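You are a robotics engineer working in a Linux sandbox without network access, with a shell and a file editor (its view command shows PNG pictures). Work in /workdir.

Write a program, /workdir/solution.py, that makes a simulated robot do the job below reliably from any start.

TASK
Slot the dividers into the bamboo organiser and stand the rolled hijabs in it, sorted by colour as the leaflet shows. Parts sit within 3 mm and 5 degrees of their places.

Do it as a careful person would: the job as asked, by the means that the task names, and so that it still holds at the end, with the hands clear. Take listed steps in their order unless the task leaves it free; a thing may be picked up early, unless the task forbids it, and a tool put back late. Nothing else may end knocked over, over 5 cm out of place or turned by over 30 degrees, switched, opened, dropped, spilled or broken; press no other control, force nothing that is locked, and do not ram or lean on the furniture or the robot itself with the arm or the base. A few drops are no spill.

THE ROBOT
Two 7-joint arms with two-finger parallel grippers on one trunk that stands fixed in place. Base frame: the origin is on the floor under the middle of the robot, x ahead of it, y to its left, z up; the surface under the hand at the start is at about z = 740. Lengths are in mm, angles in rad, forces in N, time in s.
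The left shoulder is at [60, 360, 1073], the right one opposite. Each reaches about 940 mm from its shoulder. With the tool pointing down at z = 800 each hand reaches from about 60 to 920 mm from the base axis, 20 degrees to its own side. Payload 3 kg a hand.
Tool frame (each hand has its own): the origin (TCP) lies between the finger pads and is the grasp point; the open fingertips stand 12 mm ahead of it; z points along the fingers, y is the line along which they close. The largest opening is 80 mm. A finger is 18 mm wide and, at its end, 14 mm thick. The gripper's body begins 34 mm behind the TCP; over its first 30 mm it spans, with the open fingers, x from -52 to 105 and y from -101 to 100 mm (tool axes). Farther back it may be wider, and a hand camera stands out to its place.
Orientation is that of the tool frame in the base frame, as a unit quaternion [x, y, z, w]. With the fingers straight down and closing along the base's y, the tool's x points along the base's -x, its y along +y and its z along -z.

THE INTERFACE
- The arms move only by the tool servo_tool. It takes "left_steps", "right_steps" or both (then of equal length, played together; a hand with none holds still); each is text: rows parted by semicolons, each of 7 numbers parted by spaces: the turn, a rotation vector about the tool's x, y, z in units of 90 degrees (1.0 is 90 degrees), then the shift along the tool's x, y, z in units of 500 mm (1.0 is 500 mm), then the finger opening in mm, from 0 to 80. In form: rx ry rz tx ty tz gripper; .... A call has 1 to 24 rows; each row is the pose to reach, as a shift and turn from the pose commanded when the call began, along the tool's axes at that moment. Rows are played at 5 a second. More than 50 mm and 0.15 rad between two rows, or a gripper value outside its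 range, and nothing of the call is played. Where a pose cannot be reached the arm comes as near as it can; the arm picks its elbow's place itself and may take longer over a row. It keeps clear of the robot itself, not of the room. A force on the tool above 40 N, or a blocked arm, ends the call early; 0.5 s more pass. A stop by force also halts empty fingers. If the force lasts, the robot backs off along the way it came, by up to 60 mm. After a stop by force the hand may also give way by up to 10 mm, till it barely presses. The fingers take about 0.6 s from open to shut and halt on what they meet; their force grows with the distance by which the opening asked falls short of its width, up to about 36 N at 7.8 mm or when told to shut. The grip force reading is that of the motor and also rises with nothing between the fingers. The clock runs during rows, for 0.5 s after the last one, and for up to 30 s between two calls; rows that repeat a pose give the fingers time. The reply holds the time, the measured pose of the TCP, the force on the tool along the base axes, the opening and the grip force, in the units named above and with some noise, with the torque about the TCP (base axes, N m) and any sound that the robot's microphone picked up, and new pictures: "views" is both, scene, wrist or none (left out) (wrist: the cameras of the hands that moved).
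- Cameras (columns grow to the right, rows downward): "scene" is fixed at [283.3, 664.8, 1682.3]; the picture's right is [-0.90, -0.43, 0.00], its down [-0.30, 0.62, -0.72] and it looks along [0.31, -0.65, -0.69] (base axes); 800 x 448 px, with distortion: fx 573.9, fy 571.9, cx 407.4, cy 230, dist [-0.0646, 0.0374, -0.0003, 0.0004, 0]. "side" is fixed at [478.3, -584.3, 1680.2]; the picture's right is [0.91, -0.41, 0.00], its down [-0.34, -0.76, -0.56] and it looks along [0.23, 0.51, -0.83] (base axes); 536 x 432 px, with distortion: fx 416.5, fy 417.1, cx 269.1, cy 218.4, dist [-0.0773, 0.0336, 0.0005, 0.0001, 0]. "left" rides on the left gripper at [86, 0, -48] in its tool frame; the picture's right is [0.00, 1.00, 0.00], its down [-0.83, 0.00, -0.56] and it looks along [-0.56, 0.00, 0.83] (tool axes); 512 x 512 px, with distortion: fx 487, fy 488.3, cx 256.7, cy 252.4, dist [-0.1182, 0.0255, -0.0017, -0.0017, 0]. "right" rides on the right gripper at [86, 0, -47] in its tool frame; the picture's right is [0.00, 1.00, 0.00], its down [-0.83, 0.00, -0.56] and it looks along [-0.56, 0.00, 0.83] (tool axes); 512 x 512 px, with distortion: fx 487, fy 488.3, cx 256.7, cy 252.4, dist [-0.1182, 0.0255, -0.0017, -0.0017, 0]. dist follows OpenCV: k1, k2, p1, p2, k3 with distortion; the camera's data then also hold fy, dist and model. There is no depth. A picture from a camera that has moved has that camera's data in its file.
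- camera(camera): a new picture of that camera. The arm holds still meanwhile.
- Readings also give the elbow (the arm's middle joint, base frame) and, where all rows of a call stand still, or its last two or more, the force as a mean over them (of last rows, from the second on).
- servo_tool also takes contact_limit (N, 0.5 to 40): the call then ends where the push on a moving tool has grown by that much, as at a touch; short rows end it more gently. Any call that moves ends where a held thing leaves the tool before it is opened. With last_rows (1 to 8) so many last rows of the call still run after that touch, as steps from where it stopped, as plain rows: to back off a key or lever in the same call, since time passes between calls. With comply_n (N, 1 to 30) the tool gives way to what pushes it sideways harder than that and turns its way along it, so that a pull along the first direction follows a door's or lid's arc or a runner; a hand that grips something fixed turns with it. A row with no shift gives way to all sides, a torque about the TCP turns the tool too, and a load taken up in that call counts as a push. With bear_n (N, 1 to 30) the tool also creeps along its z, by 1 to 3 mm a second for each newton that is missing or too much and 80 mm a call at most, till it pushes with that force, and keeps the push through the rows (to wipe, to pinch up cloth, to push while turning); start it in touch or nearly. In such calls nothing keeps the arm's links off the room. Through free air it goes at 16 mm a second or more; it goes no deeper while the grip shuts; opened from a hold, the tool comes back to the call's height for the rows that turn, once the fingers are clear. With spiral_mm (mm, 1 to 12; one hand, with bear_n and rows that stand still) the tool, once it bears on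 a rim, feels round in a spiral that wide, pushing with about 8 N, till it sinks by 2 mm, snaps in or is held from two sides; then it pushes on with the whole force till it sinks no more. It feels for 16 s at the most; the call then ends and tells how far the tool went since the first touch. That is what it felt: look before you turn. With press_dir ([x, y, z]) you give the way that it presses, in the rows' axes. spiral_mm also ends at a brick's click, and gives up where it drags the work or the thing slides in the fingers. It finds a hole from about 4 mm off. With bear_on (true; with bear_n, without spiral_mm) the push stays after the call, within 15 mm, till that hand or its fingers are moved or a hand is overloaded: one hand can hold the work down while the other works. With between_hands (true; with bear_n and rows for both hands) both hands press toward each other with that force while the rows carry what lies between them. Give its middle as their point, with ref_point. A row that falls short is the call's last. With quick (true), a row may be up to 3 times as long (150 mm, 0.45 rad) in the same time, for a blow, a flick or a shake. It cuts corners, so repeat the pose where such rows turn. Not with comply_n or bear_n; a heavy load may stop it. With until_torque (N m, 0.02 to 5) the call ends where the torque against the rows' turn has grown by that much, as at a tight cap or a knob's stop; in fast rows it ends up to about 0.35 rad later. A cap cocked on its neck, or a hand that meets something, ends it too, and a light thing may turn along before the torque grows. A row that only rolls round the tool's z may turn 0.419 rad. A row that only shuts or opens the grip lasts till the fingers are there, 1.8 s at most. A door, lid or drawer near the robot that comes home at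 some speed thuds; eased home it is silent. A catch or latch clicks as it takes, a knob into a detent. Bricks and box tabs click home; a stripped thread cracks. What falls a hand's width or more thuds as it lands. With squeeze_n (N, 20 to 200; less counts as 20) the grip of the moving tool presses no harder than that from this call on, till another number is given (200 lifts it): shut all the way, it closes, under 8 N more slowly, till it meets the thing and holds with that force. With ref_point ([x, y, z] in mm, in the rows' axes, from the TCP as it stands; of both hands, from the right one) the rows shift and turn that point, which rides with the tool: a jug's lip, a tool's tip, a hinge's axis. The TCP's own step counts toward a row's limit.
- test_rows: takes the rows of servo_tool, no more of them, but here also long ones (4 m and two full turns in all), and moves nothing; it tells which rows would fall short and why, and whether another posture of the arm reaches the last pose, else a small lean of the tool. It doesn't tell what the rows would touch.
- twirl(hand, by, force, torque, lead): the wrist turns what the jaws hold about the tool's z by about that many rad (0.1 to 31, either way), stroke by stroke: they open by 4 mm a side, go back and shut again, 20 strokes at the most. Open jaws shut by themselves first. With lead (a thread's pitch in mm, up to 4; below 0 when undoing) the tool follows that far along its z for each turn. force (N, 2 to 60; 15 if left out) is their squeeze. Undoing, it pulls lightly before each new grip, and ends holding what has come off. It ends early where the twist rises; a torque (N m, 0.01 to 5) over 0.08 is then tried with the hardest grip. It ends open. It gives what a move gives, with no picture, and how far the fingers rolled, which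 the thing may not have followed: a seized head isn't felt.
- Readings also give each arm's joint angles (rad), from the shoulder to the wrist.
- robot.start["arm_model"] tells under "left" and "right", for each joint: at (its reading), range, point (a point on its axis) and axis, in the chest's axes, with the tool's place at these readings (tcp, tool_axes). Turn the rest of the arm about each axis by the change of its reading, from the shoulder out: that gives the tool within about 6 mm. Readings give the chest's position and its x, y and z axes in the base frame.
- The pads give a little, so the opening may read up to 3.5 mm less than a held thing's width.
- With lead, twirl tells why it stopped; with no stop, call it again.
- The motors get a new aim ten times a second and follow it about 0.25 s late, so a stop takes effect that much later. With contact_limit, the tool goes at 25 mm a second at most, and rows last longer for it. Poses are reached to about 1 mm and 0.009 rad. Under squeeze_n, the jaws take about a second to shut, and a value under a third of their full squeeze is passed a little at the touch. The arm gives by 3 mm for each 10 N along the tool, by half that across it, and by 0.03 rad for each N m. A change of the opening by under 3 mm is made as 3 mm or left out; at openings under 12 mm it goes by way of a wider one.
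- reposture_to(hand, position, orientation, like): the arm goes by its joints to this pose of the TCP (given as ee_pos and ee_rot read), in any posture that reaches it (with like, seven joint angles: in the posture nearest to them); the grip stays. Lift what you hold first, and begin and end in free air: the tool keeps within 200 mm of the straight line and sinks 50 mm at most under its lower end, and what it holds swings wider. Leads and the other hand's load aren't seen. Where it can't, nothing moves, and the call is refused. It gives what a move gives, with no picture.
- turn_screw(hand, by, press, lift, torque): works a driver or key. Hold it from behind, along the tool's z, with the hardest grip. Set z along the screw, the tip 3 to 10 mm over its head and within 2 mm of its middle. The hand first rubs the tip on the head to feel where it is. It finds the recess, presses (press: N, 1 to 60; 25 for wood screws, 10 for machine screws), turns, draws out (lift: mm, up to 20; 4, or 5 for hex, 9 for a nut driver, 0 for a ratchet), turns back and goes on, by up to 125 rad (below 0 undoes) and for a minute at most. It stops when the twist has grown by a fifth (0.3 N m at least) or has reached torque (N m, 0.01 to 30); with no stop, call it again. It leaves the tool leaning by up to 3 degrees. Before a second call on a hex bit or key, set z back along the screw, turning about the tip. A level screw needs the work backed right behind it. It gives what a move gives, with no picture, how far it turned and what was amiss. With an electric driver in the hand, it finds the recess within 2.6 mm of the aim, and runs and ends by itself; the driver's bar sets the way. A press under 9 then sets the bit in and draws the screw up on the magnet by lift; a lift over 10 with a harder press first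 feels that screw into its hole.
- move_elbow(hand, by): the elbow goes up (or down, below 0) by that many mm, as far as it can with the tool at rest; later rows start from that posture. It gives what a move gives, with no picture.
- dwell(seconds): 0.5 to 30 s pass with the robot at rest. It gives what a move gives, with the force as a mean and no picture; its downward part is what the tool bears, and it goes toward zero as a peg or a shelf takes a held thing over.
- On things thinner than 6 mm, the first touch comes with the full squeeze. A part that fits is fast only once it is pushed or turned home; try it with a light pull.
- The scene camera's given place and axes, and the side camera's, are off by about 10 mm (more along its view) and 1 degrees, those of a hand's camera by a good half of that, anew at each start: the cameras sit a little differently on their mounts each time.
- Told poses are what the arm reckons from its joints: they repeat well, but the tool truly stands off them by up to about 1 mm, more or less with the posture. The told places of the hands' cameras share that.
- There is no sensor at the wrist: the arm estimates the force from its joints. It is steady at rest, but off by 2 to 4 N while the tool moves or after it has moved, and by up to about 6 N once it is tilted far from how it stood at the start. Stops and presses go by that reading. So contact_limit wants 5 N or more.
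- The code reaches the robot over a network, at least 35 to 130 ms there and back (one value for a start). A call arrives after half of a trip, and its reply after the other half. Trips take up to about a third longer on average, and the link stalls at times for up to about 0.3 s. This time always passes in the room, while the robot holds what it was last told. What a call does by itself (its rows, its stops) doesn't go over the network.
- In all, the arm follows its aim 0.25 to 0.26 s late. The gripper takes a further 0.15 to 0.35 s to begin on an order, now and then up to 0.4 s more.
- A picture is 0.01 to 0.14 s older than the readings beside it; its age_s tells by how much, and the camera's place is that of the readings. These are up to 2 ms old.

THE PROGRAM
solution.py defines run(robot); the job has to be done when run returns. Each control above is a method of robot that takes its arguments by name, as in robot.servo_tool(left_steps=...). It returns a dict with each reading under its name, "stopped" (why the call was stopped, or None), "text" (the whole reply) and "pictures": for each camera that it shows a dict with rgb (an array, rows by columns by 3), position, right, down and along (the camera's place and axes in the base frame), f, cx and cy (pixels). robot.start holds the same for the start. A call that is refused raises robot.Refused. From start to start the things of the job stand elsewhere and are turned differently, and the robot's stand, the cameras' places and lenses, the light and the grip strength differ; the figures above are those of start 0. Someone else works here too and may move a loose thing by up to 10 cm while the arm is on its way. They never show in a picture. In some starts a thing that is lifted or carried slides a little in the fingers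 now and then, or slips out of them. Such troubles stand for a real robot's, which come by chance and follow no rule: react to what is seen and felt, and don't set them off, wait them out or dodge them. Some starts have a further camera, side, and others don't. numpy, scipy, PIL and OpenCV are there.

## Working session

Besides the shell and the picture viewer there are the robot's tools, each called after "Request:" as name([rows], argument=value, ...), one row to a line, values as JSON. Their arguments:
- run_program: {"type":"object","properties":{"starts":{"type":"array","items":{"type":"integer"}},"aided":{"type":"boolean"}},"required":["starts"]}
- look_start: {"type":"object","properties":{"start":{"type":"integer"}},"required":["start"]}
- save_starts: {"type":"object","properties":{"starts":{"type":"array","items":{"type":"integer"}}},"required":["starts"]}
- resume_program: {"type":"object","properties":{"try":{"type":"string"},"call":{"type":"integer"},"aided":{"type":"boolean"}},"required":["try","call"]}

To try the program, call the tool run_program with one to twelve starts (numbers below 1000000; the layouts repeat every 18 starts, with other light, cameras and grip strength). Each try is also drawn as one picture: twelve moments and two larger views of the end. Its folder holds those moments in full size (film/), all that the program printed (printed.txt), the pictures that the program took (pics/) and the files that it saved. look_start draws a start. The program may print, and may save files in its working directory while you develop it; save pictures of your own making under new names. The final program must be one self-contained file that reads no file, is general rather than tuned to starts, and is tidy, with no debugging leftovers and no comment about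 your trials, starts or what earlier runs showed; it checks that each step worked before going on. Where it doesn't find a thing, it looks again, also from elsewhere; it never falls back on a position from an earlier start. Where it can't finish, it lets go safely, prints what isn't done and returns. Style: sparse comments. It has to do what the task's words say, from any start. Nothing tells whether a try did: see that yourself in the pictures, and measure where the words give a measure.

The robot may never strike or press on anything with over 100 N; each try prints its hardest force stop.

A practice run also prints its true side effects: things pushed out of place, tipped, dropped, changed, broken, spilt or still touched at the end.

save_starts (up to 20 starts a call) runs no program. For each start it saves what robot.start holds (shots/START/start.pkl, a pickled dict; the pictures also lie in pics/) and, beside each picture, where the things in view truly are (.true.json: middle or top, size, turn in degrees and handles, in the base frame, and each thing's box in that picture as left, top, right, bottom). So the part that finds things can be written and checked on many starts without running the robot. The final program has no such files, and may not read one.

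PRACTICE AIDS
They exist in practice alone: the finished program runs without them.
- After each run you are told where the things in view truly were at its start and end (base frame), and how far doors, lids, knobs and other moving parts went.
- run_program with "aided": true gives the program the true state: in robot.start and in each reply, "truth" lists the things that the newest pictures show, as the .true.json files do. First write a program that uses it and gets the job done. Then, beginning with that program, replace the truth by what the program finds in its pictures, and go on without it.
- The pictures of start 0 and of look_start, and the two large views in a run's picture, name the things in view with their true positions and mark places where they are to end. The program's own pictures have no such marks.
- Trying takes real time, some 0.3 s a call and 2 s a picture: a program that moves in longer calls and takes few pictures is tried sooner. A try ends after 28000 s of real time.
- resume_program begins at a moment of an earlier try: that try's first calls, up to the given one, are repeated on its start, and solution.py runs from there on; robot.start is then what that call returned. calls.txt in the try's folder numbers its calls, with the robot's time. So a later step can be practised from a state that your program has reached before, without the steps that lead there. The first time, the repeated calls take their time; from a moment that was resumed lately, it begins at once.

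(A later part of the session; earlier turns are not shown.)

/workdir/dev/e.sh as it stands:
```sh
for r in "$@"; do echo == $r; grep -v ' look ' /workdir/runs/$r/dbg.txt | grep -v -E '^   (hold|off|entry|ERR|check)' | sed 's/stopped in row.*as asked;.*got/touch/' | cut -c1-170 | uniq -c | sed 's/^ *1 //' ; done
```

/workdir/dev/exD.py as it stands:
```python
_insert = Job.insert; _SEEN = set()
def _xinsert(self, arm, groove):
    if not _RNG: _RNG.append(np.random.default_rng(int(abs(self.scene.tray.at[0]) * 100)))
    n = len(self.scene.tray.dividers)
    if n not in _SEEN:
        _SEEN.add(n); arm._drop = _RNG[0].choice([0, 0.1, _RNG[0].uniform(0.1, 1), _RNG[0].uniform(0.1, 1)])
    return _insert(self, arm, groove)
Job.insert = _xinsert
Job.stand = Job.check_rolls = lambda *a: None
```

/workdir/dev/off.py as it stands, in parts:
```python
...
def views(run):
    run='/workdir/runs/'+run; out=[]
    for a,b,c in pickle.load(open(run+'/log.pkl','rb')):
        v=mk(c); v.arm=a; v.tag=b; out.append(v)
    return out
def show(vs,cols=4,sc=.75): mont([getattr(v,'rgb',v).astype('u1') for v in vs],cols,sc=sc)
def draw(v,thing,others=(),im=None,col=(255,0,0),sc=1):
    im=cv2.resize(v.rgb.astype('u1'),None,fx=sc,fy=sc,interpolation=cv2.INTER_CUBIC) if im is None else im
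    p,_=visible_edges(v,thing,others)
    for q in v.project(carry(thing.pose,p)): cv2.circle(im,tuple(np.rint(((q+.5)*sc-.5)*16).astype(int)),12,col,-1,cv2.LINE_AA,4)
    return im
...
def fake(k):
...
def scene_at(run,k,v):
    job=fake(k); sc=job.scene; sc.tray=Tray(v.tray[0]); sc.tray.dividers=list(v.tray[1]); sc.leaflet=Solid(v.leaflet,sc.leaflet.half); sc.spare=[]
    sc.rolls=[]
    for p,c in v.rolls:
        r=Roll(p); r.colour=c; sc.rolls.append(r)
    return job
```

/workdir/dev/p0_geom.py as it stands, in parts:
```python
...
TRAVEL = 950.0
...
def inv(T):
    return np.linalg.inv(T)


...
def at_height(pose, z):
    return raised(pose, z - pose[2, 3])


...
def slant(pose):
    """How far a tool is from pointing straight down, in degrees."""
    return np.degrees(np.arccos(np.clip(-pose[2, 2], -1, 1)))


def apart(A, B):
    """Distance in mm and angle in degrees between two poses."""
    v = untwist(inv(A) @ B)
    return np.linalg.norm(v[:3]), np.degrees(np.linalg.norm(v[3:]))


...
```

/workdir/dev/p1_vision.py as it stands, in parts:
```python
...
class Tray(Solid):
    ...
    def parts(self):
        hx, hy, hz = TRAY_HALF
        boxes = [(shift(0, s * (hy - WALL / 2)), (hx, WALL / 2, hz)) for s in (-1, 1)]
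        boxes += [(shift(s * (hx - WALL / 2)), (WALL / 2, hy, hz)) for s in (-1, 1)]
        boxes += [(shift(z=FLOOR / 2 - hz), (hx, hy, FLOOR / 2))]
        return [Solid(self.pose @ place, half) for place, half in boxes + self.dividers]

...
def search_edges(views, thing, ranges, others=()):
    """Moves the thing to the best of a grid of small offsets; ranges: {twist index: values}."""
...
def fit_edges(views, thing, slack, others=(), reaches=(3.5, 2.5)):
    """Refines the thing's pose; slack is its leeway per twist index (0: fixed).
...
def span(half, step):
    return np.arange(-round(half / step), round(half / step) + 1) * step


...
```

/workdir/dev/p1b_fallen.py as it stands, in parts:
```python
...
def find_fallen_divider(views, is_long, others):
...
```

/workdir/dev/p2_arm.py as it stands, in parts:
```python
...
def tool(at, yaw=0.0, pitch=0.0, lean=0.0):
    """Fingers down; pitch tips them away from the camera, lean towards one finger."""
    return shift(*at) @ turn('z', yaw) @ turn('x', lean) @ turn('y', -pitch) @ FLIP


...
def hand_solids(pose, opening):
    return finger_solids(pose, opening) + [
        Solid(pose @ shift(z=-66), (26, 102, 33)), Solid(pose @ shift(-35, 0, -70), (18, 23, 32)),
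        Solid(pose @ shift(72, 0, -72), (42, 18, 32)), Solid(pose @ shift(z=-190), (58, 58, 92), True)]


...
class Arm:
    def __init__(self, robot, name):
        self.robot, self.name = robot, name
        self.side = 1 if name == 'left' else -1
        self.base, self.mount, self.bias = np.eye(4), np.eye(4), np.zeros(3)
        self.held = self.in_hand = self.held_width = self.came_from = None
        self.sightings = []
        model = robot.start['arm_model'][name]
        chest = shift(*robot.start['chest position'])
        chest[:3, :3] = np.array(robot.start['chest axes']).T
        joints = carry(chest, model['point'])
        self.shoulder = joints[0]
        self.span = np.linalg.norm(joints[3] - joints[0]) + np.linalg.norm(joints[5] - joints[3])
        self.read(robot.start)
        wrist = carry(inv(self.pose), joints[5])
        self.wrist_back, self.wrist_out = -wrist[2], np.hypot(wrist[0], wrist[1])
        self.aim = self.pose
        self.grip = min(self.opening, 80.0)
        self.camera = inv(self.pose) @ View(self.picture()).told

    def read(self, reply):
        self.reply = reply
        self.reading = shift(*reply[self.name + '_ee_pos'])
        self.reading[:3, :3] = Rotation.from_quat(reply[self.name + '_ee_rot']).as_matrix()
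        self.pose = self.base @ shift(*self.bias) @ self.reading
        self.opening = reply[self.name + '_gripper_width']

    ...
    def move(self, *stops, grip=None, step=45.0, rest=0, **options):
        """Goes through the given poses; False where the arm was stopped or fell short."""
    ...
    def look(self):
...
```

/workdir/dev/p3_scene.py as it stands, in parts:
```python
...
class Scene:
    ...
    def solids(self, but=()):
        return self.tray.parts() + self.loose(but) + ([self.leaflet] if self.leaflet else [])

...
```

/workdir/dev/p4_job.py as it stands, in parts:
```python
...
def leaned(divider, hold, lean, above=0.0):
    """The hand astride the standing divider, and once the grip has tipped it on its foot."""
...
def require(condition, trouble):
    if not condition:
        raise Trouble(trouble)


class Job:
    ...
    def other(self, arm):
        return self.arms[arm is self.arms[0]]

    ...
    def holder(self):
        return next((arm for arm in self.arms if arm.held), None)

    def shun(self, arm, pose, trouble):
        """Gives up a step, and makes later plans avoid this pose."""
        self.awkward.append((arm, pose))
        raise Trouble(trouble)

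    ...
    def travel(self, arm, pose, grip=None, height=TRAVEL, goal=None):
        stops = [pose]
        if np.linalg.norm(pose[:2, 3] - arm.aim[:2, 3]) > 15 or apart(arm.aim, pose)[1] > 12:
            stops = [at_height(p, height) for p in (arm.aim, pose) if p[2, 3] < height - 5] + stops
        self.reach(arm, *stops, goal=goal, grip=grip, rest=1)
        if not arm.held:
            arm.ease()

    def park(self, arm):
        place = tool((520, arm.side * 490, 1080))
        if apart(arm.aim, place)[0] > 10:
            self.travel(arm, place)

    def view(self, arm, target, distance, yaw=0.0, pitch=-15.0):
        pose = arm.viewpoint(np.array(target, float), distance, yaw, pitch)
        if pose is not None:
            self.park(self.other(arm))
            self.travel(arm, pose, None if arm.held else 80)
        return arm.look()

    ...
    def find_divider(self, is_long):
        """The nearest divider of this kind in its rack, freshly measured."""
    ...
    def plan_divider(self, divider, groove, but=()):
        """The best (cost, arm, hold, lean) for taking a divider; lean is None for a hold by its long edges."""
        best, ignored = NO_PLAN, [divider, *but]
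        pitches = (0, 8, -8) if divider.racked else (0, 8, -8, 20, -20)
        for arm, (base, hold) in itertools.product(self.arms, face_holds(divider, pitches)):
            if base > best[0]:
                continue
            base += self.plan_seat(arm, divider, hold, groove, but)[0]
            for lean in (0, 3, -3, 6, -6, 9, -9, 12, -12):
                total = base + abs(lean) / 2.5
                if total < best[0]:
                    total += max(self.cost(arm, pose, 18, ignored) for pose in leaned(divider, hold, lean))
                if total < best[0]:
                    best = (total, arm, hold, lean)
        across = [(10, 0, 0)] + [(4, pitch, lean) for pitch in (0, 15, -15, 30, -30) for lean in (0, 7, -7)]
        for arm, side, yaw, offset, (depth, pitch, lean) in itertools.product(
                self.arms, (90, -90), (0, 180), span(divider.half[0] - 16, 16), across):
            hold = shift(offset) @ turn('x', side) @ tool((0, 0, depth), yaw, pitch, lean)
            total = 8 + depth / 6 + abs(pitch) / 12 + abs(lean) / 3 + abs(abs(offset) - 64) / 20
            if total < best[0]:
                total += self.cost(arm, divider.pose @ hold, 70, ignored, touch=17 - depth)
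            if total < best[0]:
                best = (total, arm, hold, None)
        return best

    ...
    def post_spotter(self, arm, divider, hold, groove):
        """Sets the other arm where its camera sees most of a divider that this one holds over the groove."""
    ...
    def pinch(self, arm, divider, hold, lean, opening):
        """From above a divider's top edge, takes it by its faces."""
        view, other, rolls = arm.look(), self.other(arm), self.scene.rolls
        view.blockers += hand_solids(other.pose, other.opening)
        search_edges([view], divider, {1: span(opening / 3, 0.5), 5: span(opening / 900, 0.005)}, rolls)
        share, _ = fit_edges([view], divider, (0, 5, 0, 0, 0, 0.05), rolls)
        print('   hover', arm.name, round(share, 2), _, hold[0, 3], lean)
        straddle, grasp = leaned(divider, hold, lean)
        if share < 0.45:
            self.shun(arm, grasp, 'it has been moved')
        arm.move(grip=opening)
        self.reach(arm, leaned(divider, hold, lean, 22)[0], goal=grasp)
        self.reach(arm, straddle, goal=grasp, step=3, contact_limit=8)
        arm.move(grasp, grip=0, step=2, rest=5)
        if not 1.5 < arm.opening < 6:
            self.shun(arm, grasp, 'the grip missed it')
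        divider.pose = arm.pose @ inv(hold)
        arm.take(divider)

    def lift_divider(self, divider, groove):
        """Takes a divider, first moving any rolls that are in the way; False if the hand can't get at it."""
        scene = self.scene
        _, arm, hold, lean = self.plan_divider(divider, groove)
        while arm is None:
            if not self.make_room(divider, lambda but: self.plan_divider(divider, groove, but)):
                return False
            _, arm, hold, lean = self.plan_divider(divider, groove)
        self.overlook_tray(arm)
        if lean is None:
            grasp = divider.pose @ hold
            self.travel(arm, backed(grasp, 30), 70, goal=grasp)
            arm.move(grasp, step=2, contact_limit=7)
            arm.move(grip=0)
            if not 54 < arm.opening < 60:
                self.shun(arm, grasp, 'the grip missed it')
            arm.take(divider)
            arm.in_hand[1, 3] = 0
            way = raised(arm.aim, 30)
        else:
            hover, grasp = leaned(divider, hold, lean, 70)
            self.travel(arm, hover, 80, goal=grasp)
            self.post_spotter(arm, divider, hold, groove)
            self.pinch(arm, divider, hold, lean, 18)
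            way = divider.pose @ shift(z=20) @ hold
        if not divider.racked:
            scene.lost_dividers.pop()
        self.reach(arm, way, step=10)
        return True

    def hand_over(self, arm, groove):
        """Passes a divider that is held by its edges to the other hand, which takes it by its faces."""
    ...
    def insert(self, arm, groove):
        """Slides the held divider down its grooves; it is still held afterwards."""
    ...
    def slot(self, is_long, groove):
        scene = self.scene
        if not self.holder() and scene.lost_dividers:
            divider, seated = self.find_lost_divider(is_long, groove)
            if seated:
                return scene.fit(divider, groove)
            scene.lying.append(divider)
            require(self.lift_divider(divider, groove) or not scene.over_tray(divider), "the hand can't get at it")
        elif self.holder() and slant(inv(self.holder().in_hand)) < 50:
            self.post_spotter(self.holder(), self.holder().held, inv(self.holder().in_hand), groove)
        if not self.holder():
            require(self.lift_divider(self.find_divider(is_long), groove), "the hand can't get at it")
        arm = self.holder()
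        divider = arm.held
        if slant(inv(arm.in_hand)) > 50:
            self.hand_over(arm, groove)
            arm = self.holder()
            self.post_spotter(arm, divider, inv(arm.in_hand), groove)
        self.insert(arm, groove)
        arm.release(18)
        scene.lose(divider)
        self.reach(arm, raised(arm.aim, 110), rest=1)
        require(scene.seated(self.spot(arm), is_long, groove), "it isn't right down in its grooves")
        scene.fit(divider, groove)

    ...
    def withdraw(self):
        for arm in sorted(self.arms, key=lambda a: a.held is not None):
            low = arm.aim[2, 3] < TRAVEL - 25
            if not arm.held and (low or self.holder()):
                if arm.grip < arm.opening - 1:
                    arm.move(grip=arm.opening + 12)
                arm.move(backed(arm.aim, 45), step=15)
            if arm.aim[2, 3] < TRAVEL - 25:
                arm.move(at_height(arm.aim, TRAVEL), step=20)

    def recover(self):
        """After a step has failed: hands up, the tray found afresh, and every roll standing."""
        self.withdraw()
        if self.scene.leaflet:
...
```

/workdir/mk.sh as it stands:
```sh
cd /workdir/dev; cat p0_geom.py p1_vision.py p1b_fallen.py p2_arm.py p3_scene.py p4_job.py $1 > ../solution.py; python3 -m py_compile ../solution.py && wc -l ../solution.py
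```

View /workdir/pics/a.png

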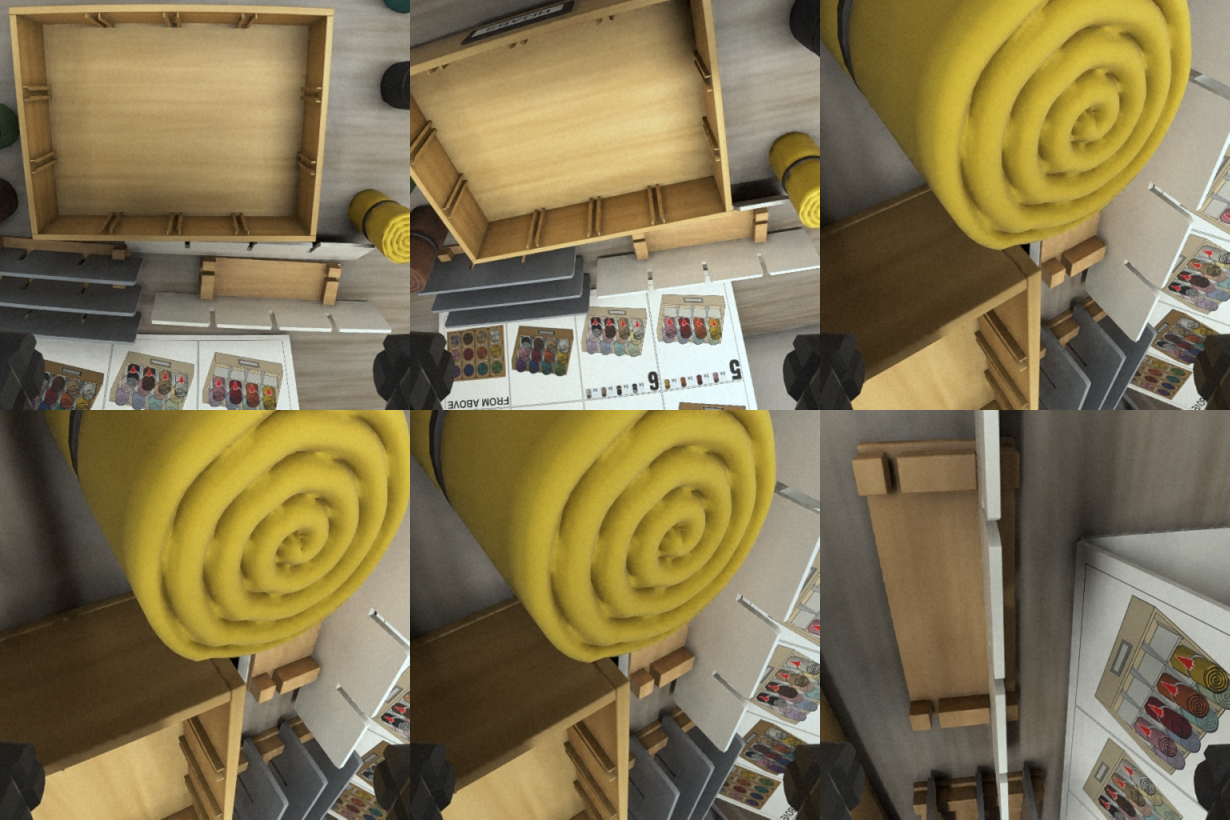

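```bash
cd /workdir; python3 - <<'E'
p='dev/p4_job.py'; s=open(p).read()
def rep(a,b,cnt=1):
    global s
    assert s.count(a)==cnt,(a,s.count(a)); s=s.replace(a,b)
rep('''        view, other, rolls = arm.look(), self.other(arm), self.scene.rolls
        view.blockers += hand_solids(other.pose, other.opening)
        search_edges([view], divider, {1: span(opening / 3, 0.5), 5: span(opening / 900, 0.005)}, rolls)
        share, _ = fit_edges([view], divider, (0, 5, 0, 0, 0, 0.05), rolls)
        print('   hover', arm.name, round(share, 2), _, hold[0, 3], lean)
        straddle, grasp = leaned(divider, hold, lean)
        if share < 0.45:
            self.shun(arm, grasp, 'it has been moved')
''','''        view, other, before = arm.look(), self.other(arm), divider.pose
        others = self.scene.rolls + self.scene.tray.parts() + hand_solids(other.pose, other.opening)
        search_edges([view], divider, {1: span(opening / 3, 0.5), 5: span(opening / 900, 0.005)}, others)
        share, visible = fit_edges([view], divider, (0, 5, 0, 0, 0, 0.05), others)
        print('   hover', arm.name, round(share, 2), visible, hold[0, 3], lean, apart(before, divider.pose))
        if share < 0.45 or visible < 30:
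            divider.pose = before
        straddle, grasp = leaned(divider, hold, lean)
        if share < 0.45 and (divider.racked or visible > 60):
            self.shun(arm, grasp, 'it has been moved')
''')
rep('''            self.post_spotter(arm, divider, hold, groove)
            self.pinch''','''            if divider.racked:
                self.post_spotter(arm, divider, hold, groove)
            self.pinch''')
a=s.index("        elif self.holder() and slant(inv(self.holder().in_hand)) < 50:"); b=s.index("        self.insert(arm, groove)")
s=s[:a]+'''        if self.holder() and slant(inv(self.holder().in_hand)) > 50:
            self.hand_over(self.holder(), groove)
        arm = self.holder()
        if arm:
            self.park(arm)
            self.post_spotter(arm, arm.held, inv(arm.in_hand), groove)
        else:
            require(self.lift_divider(self.find_divider(is_long), groove), "the hand can't get at it")
            arm = self.holder()
        divider = arm.held
'''+s[b:]
rep('''        place = tool((520, arm.side * 490, 1080))
        if apart(arm.aim, place)[0] > 10:
            self.travel(arm, place)
''','''        if apart(arm.aim, arm.home)[0] > 10:
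            self.travel(arm, arm.home)
''')
rep('''        for arm in sorted(self.arms, key=lambda a: a.held is not None):
''','''        for arm in sorted(self.arms, key=lambda a: (a.held is not None, -a.aim[2, 3])):
''')
rep('''                arm.move(at_height(arm.aim, TRAVEL), step=20)

''','''                arm.move(at_height(arm.aim, TRAVEL), step=20)
            if not arm.held and arm.aim[2, 3] >= TRAVEL - 25:
                arm.move(arm.home)

''')
rep('''        across = [(10, 0, 0)] + [(4, pitch, lean) for pitch in (0, 15, -15, 30, -30) for lean in (0, 7, -7)]
''','''        if divider.racked:
            return best
        across = [(10, 0, 0)] + [(4, pitch, lean) for pitch in (0, 15, -15, 30, -30) for lean in (0, 7, -7)]
''')
open(p,'w').write(s)
p='dev/p2_arm.py'; s=open(p).read()
rep('''        self.base, self.mount, self.bias''','''        self.home = tool((520, self.side * 490, 1080))
        self.base, self.mount, self.bias''')
open(p,'w').write(s)
E
grep -n "def fit_edges" -A40 dev/p1_vision.py | head -70;  sh mk.sh "dbg.py drop.py exD.py"
```

```text
136:def fit_edges(views, thing, slack, others=(), reaches=(3.5, 2.5)):
137-    """Refines the thing's pose; slack is its leeway per twist index (0: fixed).
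138-
139-    Returns the share of its visible outline that the pictures bear out, and how much was visible."""
140-    slack = np.array(slack, float)
141-    first, x = thing.pose, np.zeros(6)
142-    for reach in reaches:
143-        matches = [match_edges(view, thing, others, reach) for view in views]
144-
145-        def gaps(x):
146-            return np.concatenate([edge_gaps(v, first @ twist(x * slack), m) for v, m in zip(views, matches)])
147-
148-        x = least_squares(lambda x: np.r_[tempered(gaps(x) / 0.6), x], x, max_nfev=25).x
149-        thing.pose = first @ twist(x * slack)
150-    visible = sum(len(m[0]) for m in matches)
151-    return (np.abs(gaps(x)) < 1.2).sum() / max(visible, 1), visible
152-
153-
154-def span(half, step):
155-    return np.arange(-round(half / step), round(half / step) + 1) * step
156-
157-
158-FLAT = (5, 5, 0, 0, 0, 0.05)
159-
160-
161-def calibrate(whole, partial, tray):
162-    """Where a hand's camera truly sits, from views of the whole tray and of parts of it.
163-
164-    Also gives the least share of the rim that agrees in a view of the whole."""
165-    views = whole + partial
166-    copies = [Tray(tray.pose) for _ in views]
167-
168-    def poses(x):
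169-        return tray.pose @ twist([x[0], x[1], 0, 0, 0, x[2] / 100]), twist(x[3:] * [5, 5, 7, 0.009, 0.009, 0.009])
170-
171-    def gaps(x):
172-        pose, mount = poses(x)
173-        seen = np.concatenate([edge_gaps(v, pose, m, v.told @ mount) for v, m in zip(views, matches)])
174-        return np.r_[tempered(seen), 1.5 * x[3:]]
175-
176-    x = np.zeros(9)
1974 ../solution.py
```

Request:
run_program(starts=[10,4,15,16], aided=true)

```text
start 10: the program ran to its end; ended at 822 s after 383 calls; force stops 0; side effects: none; picture: runs/022_start10/film.png
truly, at the start (base frame, mm): bamboo organiser middle [656.0, 36.0, 772.0], turned -89.0 degrees; long divider middle [817.0, 142.0, 775.0], turned -93.0 degrees; long divider middle [852.0, 140.0, 775.0], turned -93.0 degrees; short divider middle [798.0, -95.0, 775.0], turned -93.0 degrees; short divider middle [833.0, -97.0, 775.0], turned -93.0 degrees; short divider middle [868.0, -99.0, 775.0], turned -93.0 degrees; rolled hijab middle [659.0, -149.0, 786.0], turned -2.0 degrees; rolled hijab middle [518.0, 257.0, 786.0], turned -121.0 degrees; rolled hijab middle [621.0, -294.0, 786.0], turned -58.0 degrees; rolled hijab middle [620.0, 393.0, 786.0], turned -115.0 degrees; rolled hijab middle [745.0, 247.0, 786.0], turned -125.0 degrees; rolled hijab middle [436.0, -264.0, 786.0], turned -129.0 degrees; rolled hijab middle [784.0, 386.0, 786.0], turned -81.0 degrees; rolled hijab middle [708.0, -233.0, 786.0], turned 5.0 degrees; rolled hijab middle [566.0, -209.0, 786.0], turned -54.0 degrees; rolled hijab middle [522.0, 346.0, 786.0], turned -26.0 degrees
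truly, at the end (base frame, mm): bamboo organiser middle [656.0, 36.0, 772.0], turned -89.0 degrees; long divider middle [688.0, 36.0, 774.0], turned -89.0 degrees; long divider middle [625.0, 37.0, 774.0], turned -90.0 degrees; short divider middle [720.0, 14.0, 747.0], turned -89.0 degrees; short divider middle [833.0, -97.0, 775.0], turned -93.0 degrees; short divider middle [868.0, -99.0, 775.0], turned -93.0 degrees; rolled hijab middle [659.0, -149.0, 786.0], turned -2.0 degrees; rolled hijab middle [518.0, 257.0, 786.0], turned -121.0 degrees; rolled hijab middle [621.0, -294.0, 786.0], turned -58.0 degrees; rolled hijab middle [620.0, 393.0, 786.0], turned -115.0 degrees; rolled hijab middle [745.0, 247.0, 786.0], turned -125.0 degrees; rolled hijab middle [436.0, -264.0, 786.0], turned -129.0 degrees; rolled hijab middle [784.0, 386.0, 786.0], turned -81.0 degrees; rolled hijab middle [708.0, -233.0, 786.0], turned 5.0 degrees; rolled hijab middle [566.0, -209.0, 786.0], turned -54.0 degrees; rolled hijab middle [522.0, 346.0, 786.0], turned -26.0 degrees
  NOTE slot (False,) the hand can't get at it
  NOTE slot (False,) the hand can't get at it
  NOTE slot (False,) the hand can't get at it
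Not done: slotting divider 3, slotting divider 4, slotting divider 5, standing the green hijab, standing the teal hijab, standing the blue hijab, standing the purple hijab, standing the yellow hijab, standing the orange hijab, standing the red hijab, standing thEND 821.5 817.5

start 4: the program ran to its end; ended at 601 s after 278 calls; force stops 0; side effects: none; picture: runs/022_start4/film.png
truly, at the start (base frame, mm): bamboo organiser middle [580.0, 33.0, 772.0], turned -90.0 degrees; long divider middle [768.0, 140.0, 775.0], turned -96.0 degrees; long divider middle [803.0, 136.0, 775.0], turned -96.0 degrees; short divider middle [745.0, -128.0, 775.0], turned -92.0 degrees; short divider middle [780.0, -130.0, 775.0], turned -92.0 degrees; short divider middle [815.0, -131.0, 775.0], turned -92.0 degrees; rolled hijab middle [588.0, -156.0, 786.0], turned 18.0 degrees; rolled hijab middle [510.0, 227.0, 786.0], turned -94.0 degrees; rolled hijab middle [548.0, -240.0, 786.0], turned -169.0 degrees; rolled hijab middle [601.0, 338.0, 786.0], turned 171.0 degrees; rolled hijab middle [687.0, 220.0, 786.0], turned 44.0 degrees; rolled hijab middle [627.0, -252.0, 786.0], turned 11.0 degrees; rolled hijab middle [690.0, 310.0, 786.0], turned -125.0 degrees; rolled hijab middle [697.0, -356.0, 786.0], turned -140.0 degrees; rolled hijab middle [392.0, -121.0, 786.0], turned 93.0 degrees; rolled hijab middle [435.0, 249.0, 786.0], turned 147.0 degrees
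truly, at the end (base frame, mm): bamboo organiser middle [580.0, 33.0, 772.0], turned -90.0 degrees; long divider middle [786.0, 137.0, 779.0], turned -96.0 degrees; long divider middle [805.0, 136.0, 775.0], turned -96.0 degrees; short divider middle [745.0, -128.0, 775.0], turned -92.0 degrees; short divider middle [780.0, -130.0, 775.0], turned -92.0 degrees; short divider middle [815.0, -131.0, 775.0], turned -92.0 degrees; rolled hijab middle [588.0, -156.0, 786.0], turned 18.0 degrees; rolled hijab middle [510.0, 227.0, 786.0], turned -94.0 degrees; rolled hijab middle [548.0, -240.0, 786.0], turned -169.0 degrees; rolled hijab middle [601.0, 338.0, 786.0], turned 171.0 degrees; rolled hijab middle [410.0, 62.0, 786.0], turned 66.0 degrees; rolled hijab middle [627.0, -252.0, 786.0], turned 11.0 degrees; rolled hijab middle [410.0, 162.0, 786.0], turned -155.0 degrees; rolled hijab middle [697.0, -356.0, 786.0], turned -140.0 degrees; rolled hijab middle [392.0, -121.0, 786.0], turned 93.0 degrees; rolled hijab middle [435.0, 249.0, 786.0], turned 147.0 degrees
  NOTE slot (True,) the grip missed it
  NOTE slot (True,) it wasn't found
  NOTE slot (True,) it wasn't found
Not done: slotting divider 1, slotting divider 2, slotting divider 3, slotting divider 4, slotting divider 5, standing the green hijab, standing the teal hijab, standing the blue hijab, standing the purple hijab, standing the yellow hijab, standing the orange hijab, standing the red hijabEND 599.0 601.2

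start 15: the program ran to its end; ended at 691 s after 364 calls; force stops 0; side effects: none; picture: runs/022_start15/film.png
truly, at the start (base frame, mm): bamboo organiser middle [571.0, -74.0, 772.0], turned -91.0 degrees; long divider middle [767.0, 78.0, 775.0], turned -98.0 degrees; long divider middle [802.0, 74.0, 775.0], turned -98.0 degrees; short divider middle [742.0, -210.0, 775.0], turned -90.0 degrees; short divider middle [777.0, -210.0, 775.0], turned -90.0 degrees; short divider middle [812.0, -210.0, 775.0], turned -90.0 degrees; rolled hijab middle [569.0, -279.0, 786.0], turned 37.0 degrees; rolled hijab middle [390.0, 157.0, 786.0], turned -122.0 degrees; rolled hijab middle [557.0, -391.0, 786.0], turned 53.0 degrees; rolled hijab middle [621.0, 198.0, 786.0], turned 177.0 degrees; rolled hijab middle [675.0, 120.0, 786.0], turned 30.0 degrees; rolled hijab middle [348.0, -263.0, 786.0], turned -170.0 degrees; rolled hijab middle [708.0, 220.0, 786.0], turned -88.0 degrees; rolled hijab middle [721.0, -395.0, 786.0], turned 78.0 degrees; rolled hijab middle [337.0, -143.0, 786.0], turned 7.0 degrees; rolled hijab middle [627.0, 290.0, 786.0], turned -150.0 degrees
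truly, at the end (base frame, mm): bamboo organiser middle [571.0, -74.0, 772.0], turned -91.0 degrees; long divider middle [604.0, -74.0, 774.0], turned 89.0 degrees; long divider middle [540.0, -74.0, 774.0], turned -91.0 degrees; short divider middle [573.0, -10.0, 774.0], turned -1.0 degrees; short divider middle [572.0, -74.0, 774.0], turned -1.0 degrees; short divider middle [571.0, -138.0, 774.0], turned 179.0 degrees; rolled hijab middle [569.0, -279.0, 786.0], turned 37.0 degrees; rolled hijab middle [390.0, 157.0, 786.0], turned -122.0 degrees; rolled hijab middle [557.0, -391.0, 786.0], turned 53.0 degrees; rolled hijab middle [621.0, 198.0, 786.0], turned 177.0 degrees; rolled hijab middle [675.0, 120.0, 786.0], turned 30.0 degrees; rolled hijab middle [348.0, -263.0, 786.0], turned -170.0 degrees; rolled hijab middle [708.0, 220.0, 786.0], turned -88.0 degrees; rolled hijab middle [721.0, -395.0, 786.0], turned 78.0 degrees; rolled hijab middle [337.0, -143.0, 786.0], turned 7.0 degrees; rolled hijab middle [627.0, 290.0, 786.0], turned -150.0 degrees
  NOTE slot (True,) it slipped out of the fingers
  NOTE slot (False,) it slipped out of the fingers
  NOTE slot (False,) it slipped out of the fingers
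  NOTE slot (False,) it slipped out of the fingers
END 691.2 686.1

start 16: the program ran to its end; ended at 684 s after 370 calls; force stops 0; side effects: none; picture: runs/022_start16/film.png
truly, at the start (base frame, mm): bamboo organiser middle [596.0, 34.0, 772.0], turned -91.0 degrees; long divider middle [765.0, 141.0, 775.0], turned -79.0 degrees; long divider middle [800.0, 148.0, 775.0], turned -79.0 degrees; short divider middle [742.0, -110.0, 775.0], turned -90.0 degrees; short divider middle [777.0, -110.0, 775.0], turned -90.0 degrees; short divider middle [812.0, -110.0, 775.0], turned -90.0 degrees; rolled hijab middle [612.0, -152.0, 786.0], turned 8.0 degrees; rolled hijab middle [531.0, 264.0, 786.0], turned -89.0 degrees; rolled hijab middle [607.0, -240.0, 786.0], turned -140.0 degrees; rolled hijab middle [459.0, 392.0, 786.0], turned 68.0 degrees; rolled hijab middle [687.0, 220.0, 786.0], turned 44.0 degrees; rolled hijab middle [417.0, -249.0, 786.0], turned 174.0 degrees; rolled hijab middle [725.0, 386.0, 786.0], turned -94.0 degrees; rolled hijab middle [713.0, -279.0, 786.0], turned -55.0 degrees; rolled hijab middle [416.0, -140.0, 786.0], turned 123.0 degrees; rolled hijab middle [366.0, 156.0, 786.0], turned 44.0 degrees
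truly, at the end (base frame, mm): bamboo organiser middle [596.0, 34.0, 772.0], turned -91.0 degrees; long divider middle [629.0, 34.0, 774.0], turned -91.0 degrees; long divider middle [565.0, 35.0, 774.0], turned 89.0 degrees; short divider middle [597.0, 99.0, 774.0], turned 179.0 degrees; short divider middle [597.0, 34.0, 774.0], turned 179.0 degrees; short divider middle [596.0, -30.0, 774.0], turned -1.0 degrees; rolled hijab middle [612.0, -152.0, 786.0], turned 8.0 degrees; rolled hijab middle [531.0, 264.0, 786.0], turned -89.0 degrees; rolled hijab middle [607.0, -240.0, 786.0], turned -140.0 degrees; rolled hijab middle [459.0, 392.0, 786.0], turned 68.0 degrees; rolled hijab middle [687.0, 220.0, 786.0], turned 44.0 degrees; rolled hijab middle [417.0, -249.0, 786.0], turned 174.0 degrees; rolled hijab middle [725.0, 386.0, 786.0], turned -94.0 degrees; rolled hijab middle [713.0, -279.0, 786.0], turned -55.0 degrees; rolled hijab middle [416.0, -140.0, 786.0], turned 123.0 degrees; rolled hijab middle [366.0, 156.0, 786.0], turned 44.0 degrees
  NOTE slot (True,) it slipped out of the fingers
  NOTE slot (False,) it slipped out of the fingers
  NOTE slot (False,) it slipped out of the fingers
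  NOTE slot (False,) it slipped out of the fingers
END 683.6 679.5
```

```bash
cd /workdir; sh dev/e.sh 022_start4 022_start15 022_start16 022_start10| grep -v "seated 0.[0-5]" | cut -c1-130; grep -n -E "look|NOTE|!!" runs/022_start4/dbg.txt | sed -n '20,75p' | cut -c1-60 | paste - - | cut -c1-140
```

```text
== 022_start4
   hover left 0.74 92 16.0 0 (np.float64(0.3739811385975145), np.float64(0.026207033525086593))
   FORCED DROP Divider 1 9 [770.1 153.3 867.6]
  NOTE slot (True,) it slipped out of the fingers
  NOTE slot (True,) it wasn't found
  NOTE slot (True,) it wasn't found
  NOTE slot (True,) it wasn't found
  !! call 155 left _fmove stopped: touch [411.2  59.5 814.4] [-0.4, -0.7, 0.7] 47.5  [0.342, 0.293, 0.319, 2.513, -0.255, 0.361, 0
  !! call 175 left _fmove stopped: touch [410.1 160.2 814.9] [1.2, 0.6, -0.1] 47.5  [0.75, 0.171, -0.204, 2.71, 0.131, 0.26, -0.36
  NOTE slot (True,) it wasn't found
  !! call 219 left _fmove stopped: stopped in row 15 (left hand): the arm was blocked (forearm on something outside); the commande
  NOTE slot (True,) the grip missed it
  NOTE slot (True,) it wasn't found
  NOTE slot (True,) it wasn't found
Not done: slotting divider 1, slotting divider 2, slotting divider 3, slotting divider 4, slotting divider 5, standing the green h
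== 022_start15
   hover left 0.78 82 -32.0 0 (np.float64(0.15635400169355762), np.float64(0.019042536568129202))
   FORCED DROP Divider 6 9 [656.1 -54.7 912.7]
  NOTE slot (True,) it slipped out of the fingers
   hover left 0.66 96 -80.0 0 (np.float64(0.43122890510190054), np.float64(0.3014376372479672))
   seated 0.91 238 [0.  0.2 0.1 0.  0.2 0.1]
   hover left 0.87 90 -16.0 -6 (np.float64(0.19310761301505863), np.float64(0.02297829048030496))
   FORCED DROP Divider 1 11 [791.9  59.1 867.5]
  NOTE slot (True,) it slipped out of the fingers
   hover left 0.82 84 32.0 6 (np.float64(0.09594437754292623), np.float64(0.05371456161137829))
   seated 0.9 215 [0.  0.6 1.3 0.  0.3 0.1]
   hover right 1.0 68 0.0 0 (np.float64(1.1632761121088606), np.float64(0.09398372521838011))
   FORCED DROP Divider 9 19 [630.  -78.5 912.1]
  NOTE slot (False,) it slipped out of the fingers
   hover left 0.83 46 -62.0 0 (np.float64(1.5835219064868686), np.float64(0.48544096857510977))
   seated 0.97 102 [0.  0.3 0.2 0.  0.1 0.1]
   hover right 0.91 68 0.0 0 (np.float64(0.011811624008487343), np.float64(0.02995912130953788))
   FORCED DROP Divider 12 19 [ 618.1 -104.8  912.3]
  NOTE slot (False,) it slipped out of the fingers
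  !! call 267 right _fmove stopped: touch [680.6 -89.1 817. ] [0.7, 0.3, 2.0] 69.5  [0.342, 0.726, 0.077, 1.691, -0.079, 0.717, -0
   hover left 0.58 62 0.0 0 (np.float64(0.4727176028263784), np.float64(0.16520821292427448))
   seated 0.93 132 [0.  0.4 0.7 0.  0.  0.2]
   hover right 0.81 68 0.0 -12 (np.float64(0.11602513999810071), np.float64(0.061212003666724066))
   FORCED DROP Divider 2 19 [ 796.6 -209.6  911.4]
  NOTE slot (False,) it slipped out of the fingers
   hover left 0.7 46 0.0 0 (np.float64(0.7615820765968238), np.float64(0.004850787179685091))
   seated 0.96 120 [0.  0.3 0.2 0.  0.1 0.1]
== 022_start16
   hover left 0.82 102 16.0 0 (np.float64(1.709170522452041), np.float64(0.04491567329835854))
   FORCED DROP Divider 0 7 [763.1 155.3 823. ]
  NOTE slot (True,) it slipped out of the fingers
   hover left 0.72 102 16.0 0 (np.float64(0.69380481785754), np.float64(0.07987196292885149))
   seated 0.87 224 [0.  0.4 0.4 0.  0.  0.2]
   hover left 0.62 102 16.0 -3 (np.float64(0.8559276968223299), np.float64(0.04169808840634905))
   FORCED DROP Divider 7 9 [604.6  68.2 912.3]
  NOTE slot (True,) it slipped out of the fingers
   hover left 0.61 74 -16.0 0 (np.float64(0.8722754388626299), np.float64(0.07843076685802335))
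   seated 0.97 226 [0.  0.2 0.1 0.  0.3 0.1]
   hover right 0.79 70 0.0 0 (np.float64(1.2415655453700394), np.float64(0.025987218943386688))
   FORCED DROP Divider 2 19 [ 742.9 -110.7  912.3]
  NOTE slot (False,) it slipped out of the fingers
   hover right 0.87 70 0.0 0 (np.float64(0.6321086293557668), np.float64(0.16891363433745307))
   seated 1.0 124 [0.  0.2 0.1 0.  0.  0.1]
   hover right 0.9 70 0.0 0 (np.float64(1.1670406762935954), np.float64(0.08316316384150516))
   FORCED DROP Divider 0 19 [ 777.3 -110.4  823. ]
  NOTE slot (False,) it slipped out of the fingers
   hover right 0.9 70 0.0 0 (np.float64(1.196699750271705), np.float64(0.025032248340316133))
   seated 1.0 126 [0.  0.3 0.3 0.  0.  0.1]
   hover right 0.91 70 0.0 -6 (np.float64(0.9823882381466548), np.float64(0.12541177479549537))
   FORCED DROP Divider 6 19 [692.9 -67.5 911.9]
  NOTE slot (False,) it slipped out of the fingers
   hover left 0.9 62 -62.0 0 (np.float64(1.620892385495722), np.float64(0.05994912385021334))
   seated 0.98 134 [0.  0.1 0.1 0.  0.1 0.1]
== 022_start10
   hover left 0.61 98 16.0 0 (np.float64(0.5065529230503216), np.float64(0.003271928889453319))
   FORCED DROP Divider 6 7 [690.2  52.6 912. ]
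  NOTE slot (True,) it slipped out of the fingers
   hover left 0.69 78 48.0 0 (np.float64(0.7964330835623376), np.float64(0.49342677648892225))
   seated 0.96 232 [0.  0.1 0.4 0.  0.  0. ]
   hover left 0.78 98 16.0 -9 (np.float64(0.07895295952437209), np.float64(0.004262131787961007))
   FORCED DROP Divider 0 9 [843.6 157.1 823.7]
  NOTE slot (True,) it slipped out of the fingers
   hover left 0.79 100 -16.0 9 (np.float64(2.8000163979413628e-05), np.float64(0.005406458939197033))
   seated 0.9 220 [0.  0.  0.  0.  0.3 0.1]
   hover right 0.99 72 0.0 0 (np.float64(0.7754888026923885), np.float64(0.1920145129517333))
   FORCED DROP Divider 9 19 [707.4  32.4 912. ]
  NOTE slot (False,) it slipped out of the fingers
  NOTE slot (False,) the hand can't get at it
  NOTE slot (False,) the hand can't get at it
  NOTE slot (False,) the hand can't get at it
  NOTE slot (False,) the hand can't get at it
  NOTE slot (False,) the hand can't get at it
  NOTE slot (False,) the hand can't get at it
  NOTE slot (False,) the hand can't get at it
Not done: slotting divider 3, slotting divider 4, slotting divider 5, standing the green hijab, standing the teal hijab, standing 
20:  #19 look left call 45 view [0.4 0.5 0.1 1.4 0.2 1.6 0.5	21:  #20 look left call 48 pinch [ 0.1  0.8  0.2  1.3 -0.2  
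24:  NOTE slot (True,) it slipped out of the fingers	25:  #21 look left call 60 view [0.2 0.5 0.3 1.4 0.1 1.6 0.6
26:  #22 look left call 62 view [ 0.4  0.6  0.1  1.3 -0.1  1	27:  #23 look left call 64 view [ 0.1  0.6  0.2  1.2 -0.1  1
28:  #24 look left call 66 view [ 0.   0.1  0.3  2.  -0.1  0	29:  #25 look left call 68 view [-0.1  0.5  0.3  1.4 -0.2  1
30:  #26 look left call 70 view [ 0.1  0.8  0.4  0.9 -0.4  1	32:  #27 look left call 72 view [ 0.2  0.5  0.1  1.5 -0.1  1
33:  #28 look left call 74 view [ 0.2  0.4  0.1  1.7 -0.1  1	34:  #29 look left call 76 view [ 0.3  0.6  0.2  1.4 -0.1  1
35:  #30 look left call 78 view [ 0.   0.4  0.1  1.8 -0.   1	36:  #31 look right call 81 view [ 0.3  0.5  0.1  1.6 -0.1  
37:  #32 look right call 83 view [ 0.1  0.4  0.1  1.8 -0.   	38:  NOTE slot (True,) it wasn't found
39:  #33 look left call 87 view [0.3 0.5 0.3 1.4 0.1 1.6 0.5	40:  #34 look left call 89 view [ 0.4  0.8  0.1  1.  -0.   1
41:  #35 look left call 91 view [ 0.2  0.6  0.2  1.2 -0.1  1	42:  #36 look left call 93 view [ 0.1  0.2  0.2  1.9 -0.1  0
43:  #37 look left call 95 view [-0.1  0.7  0.3  1.2 -0.2  1	44:  #38 look left call 97 view [ 0.   0.8  0.3  1.  -0.3  1
46:  #39 look left call 99 view [ 0.2  0.4  0.1  1.7 -0.1  1	47:  #40 look left call 101 view [ 0.3  0.6  0.2  1.4 -0.1  
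48:  #41 look left call 103 view [-0.   0.4  0.1  1.8 -0.   	49:  #42 look right call 106 view [ 0.3  0.5  0.1  1.6 -0.1 
50:  #43 look right call 108 view [ 0.1  0.4  0.1  1.8 -0.  	51:  NOTE slot (True,) it wasn't found
52:  #44 look left call 112 view [0.3 0.5 0.3 1.4 0.1 1.6 0.	53:  #45 look left call 114 view [ 0.4  0.6  0.1  1.3 -0.   
54:  #46 look left call 116 view [ 0.1  0.6  0.2  1.1 -0.   	55:  #47 look left call 118 view [ 0.   0.1  0.2  2.  -0.   
56:  #48 look left call 120 view [-0.2  0.6  0.3  1.3 -0.2  	57:  #49 look left call 122 view [-0.   0.7  0.4  1.1 -0.5  
59:  #50 look left call 125 view [ 0.2  0.4  0.1  1.7 -0.1  	60:  #51 look left call 127 view [ 0.4  0.6  0.2  1.4 -0.1  
61:  #52 look left call 129 view [ 0.   0.4  0.1  1.8 -0.   	62:  #53 look right call 132 view [ 0.2  0.5  0.2  1.6 -0.1 
63:  #54 look right call 134 view [ 0.1  0.4  0.1  1.8 -0.1 	64:  NOTE slot (True,) it wasn't found
65:  #55 look left call 138 view [0.3 0.5 0.3 1.4 0.1 1.6 0.	66:  #56 look left call 140 view [ 0.4  0.6  0.1  1.3 -0.   
67:  #57 look left call 142 view [ 0.1  0.6  0.2  1.1 -0.   	68:  #58 look left call 144 view [-0.   0.1  0.3  2.  -0.   
69:  #59 look left call 146 view [-0.1  0.6  0.3  1.3 -0.2  	70:  #60 look left call 148 view [ 0.   0.7  0.4  1.1 -0.5  
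72:  #61 look left call 150 fetch_roll [ 0.   0.5  0.2  1.9 	73:  !! call 155 left _fmove stopped: stopped in row 14 (lef
74:  #62 look left call 160 view [ 0.3 -0.3  0.7  2.4  0.2  	75:  #63 look left call 162 view [0.3 0.  0.3 2.  0.3 1.6 0.
76:  #64 look left call 164 view [ 0.5 -0.8  0.4  2.8  0.3  	77:  #65 look left call 166 view [ 0.5 -0.5 -0.1  2.6 -0.   
78:  #66 look left call 168 view [ 0.7 -0.1 -0.1  2.3 -0.1  	79:  #67 look left call 170 fetch_roll [ 0.4  0.5 -0.4  1.9 
80:  !! call 175 left _fmove stopped: stopped in row 14 (lef	81:  #68 look left call 179 view [ 0.6 -0.4  0.2  2.5  0.1  
```

```bash
cd /workdir; grep "call 219" runs/022_start4/dbg.txt | cut -c1-400; grep -B4 "call 219" runs/022_start4/dbg.txt | cut -c1-100; cat > dev/t23.py <<'E'
exec(open('/workdir/dev/off.py').read())
V=views('022_start4'); job=scene_at('',4,V[26]); sc=job.scene
sc.spare=[d for d in fake(4).scene.spare if d.is_long][1:]
vs=V[22:27]
print([(t['name'],t['centre'],t.get('yaw')) for t in V[23].truth if 'long' in t['name']])
d=find_fallen_divider(vs,True,sc.solids()); print(d.pose)
pickle.dump(d.pose,open('/tmp/d4.pkl','wb'))
show([draw(v,d,sc.solids()) for v in vs]+[V[27]],3,.8)
E
python3 dev/t23.py
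```

```text
  !! call 219 left _fmove stopped: stopped in row 15 (left hand): the arm was blocked (forearm on something outside); the commanded pose is now the measured one [790.1 255.7 804.4] [-1.6, -2.1, -1.1] 70.0  [0.337, 0.916, -0.325, 1.792, -0.478, -0.358, -0.918]
  #82 look left call 212 view [ 0.2  0.6 -0.2  1.3  0.1  1.3 -1.5]
  #83 look left call 214 view [ 0.3  0.7 -0.   1.1 -0.2  1.2 -2.3]
   seated 0.11 379 [ 0.1  0.1 19.1  0.   0.3  0.4]
  #84 look left call 217 view [ 0.7  0.5 -0.3  1.4  0.3  1.7  0.4]
  !! call 219 left _fmove stopped: stopped in row 15 (left hand): the arm was blocked (forearm on so
[('long divider', [786.0, 137.0, 779.0], -96.0), ('long divider', [805.0, 136.0, 775.0], -96.0)]
[[ -0.1    0.77   0.63 785.69]
 [ -0.99  -0.08  -0.07 135.51]
 [  0.    -0.64   0.77 778.74]
 [  0.     0.     0.     1.  ]]
```

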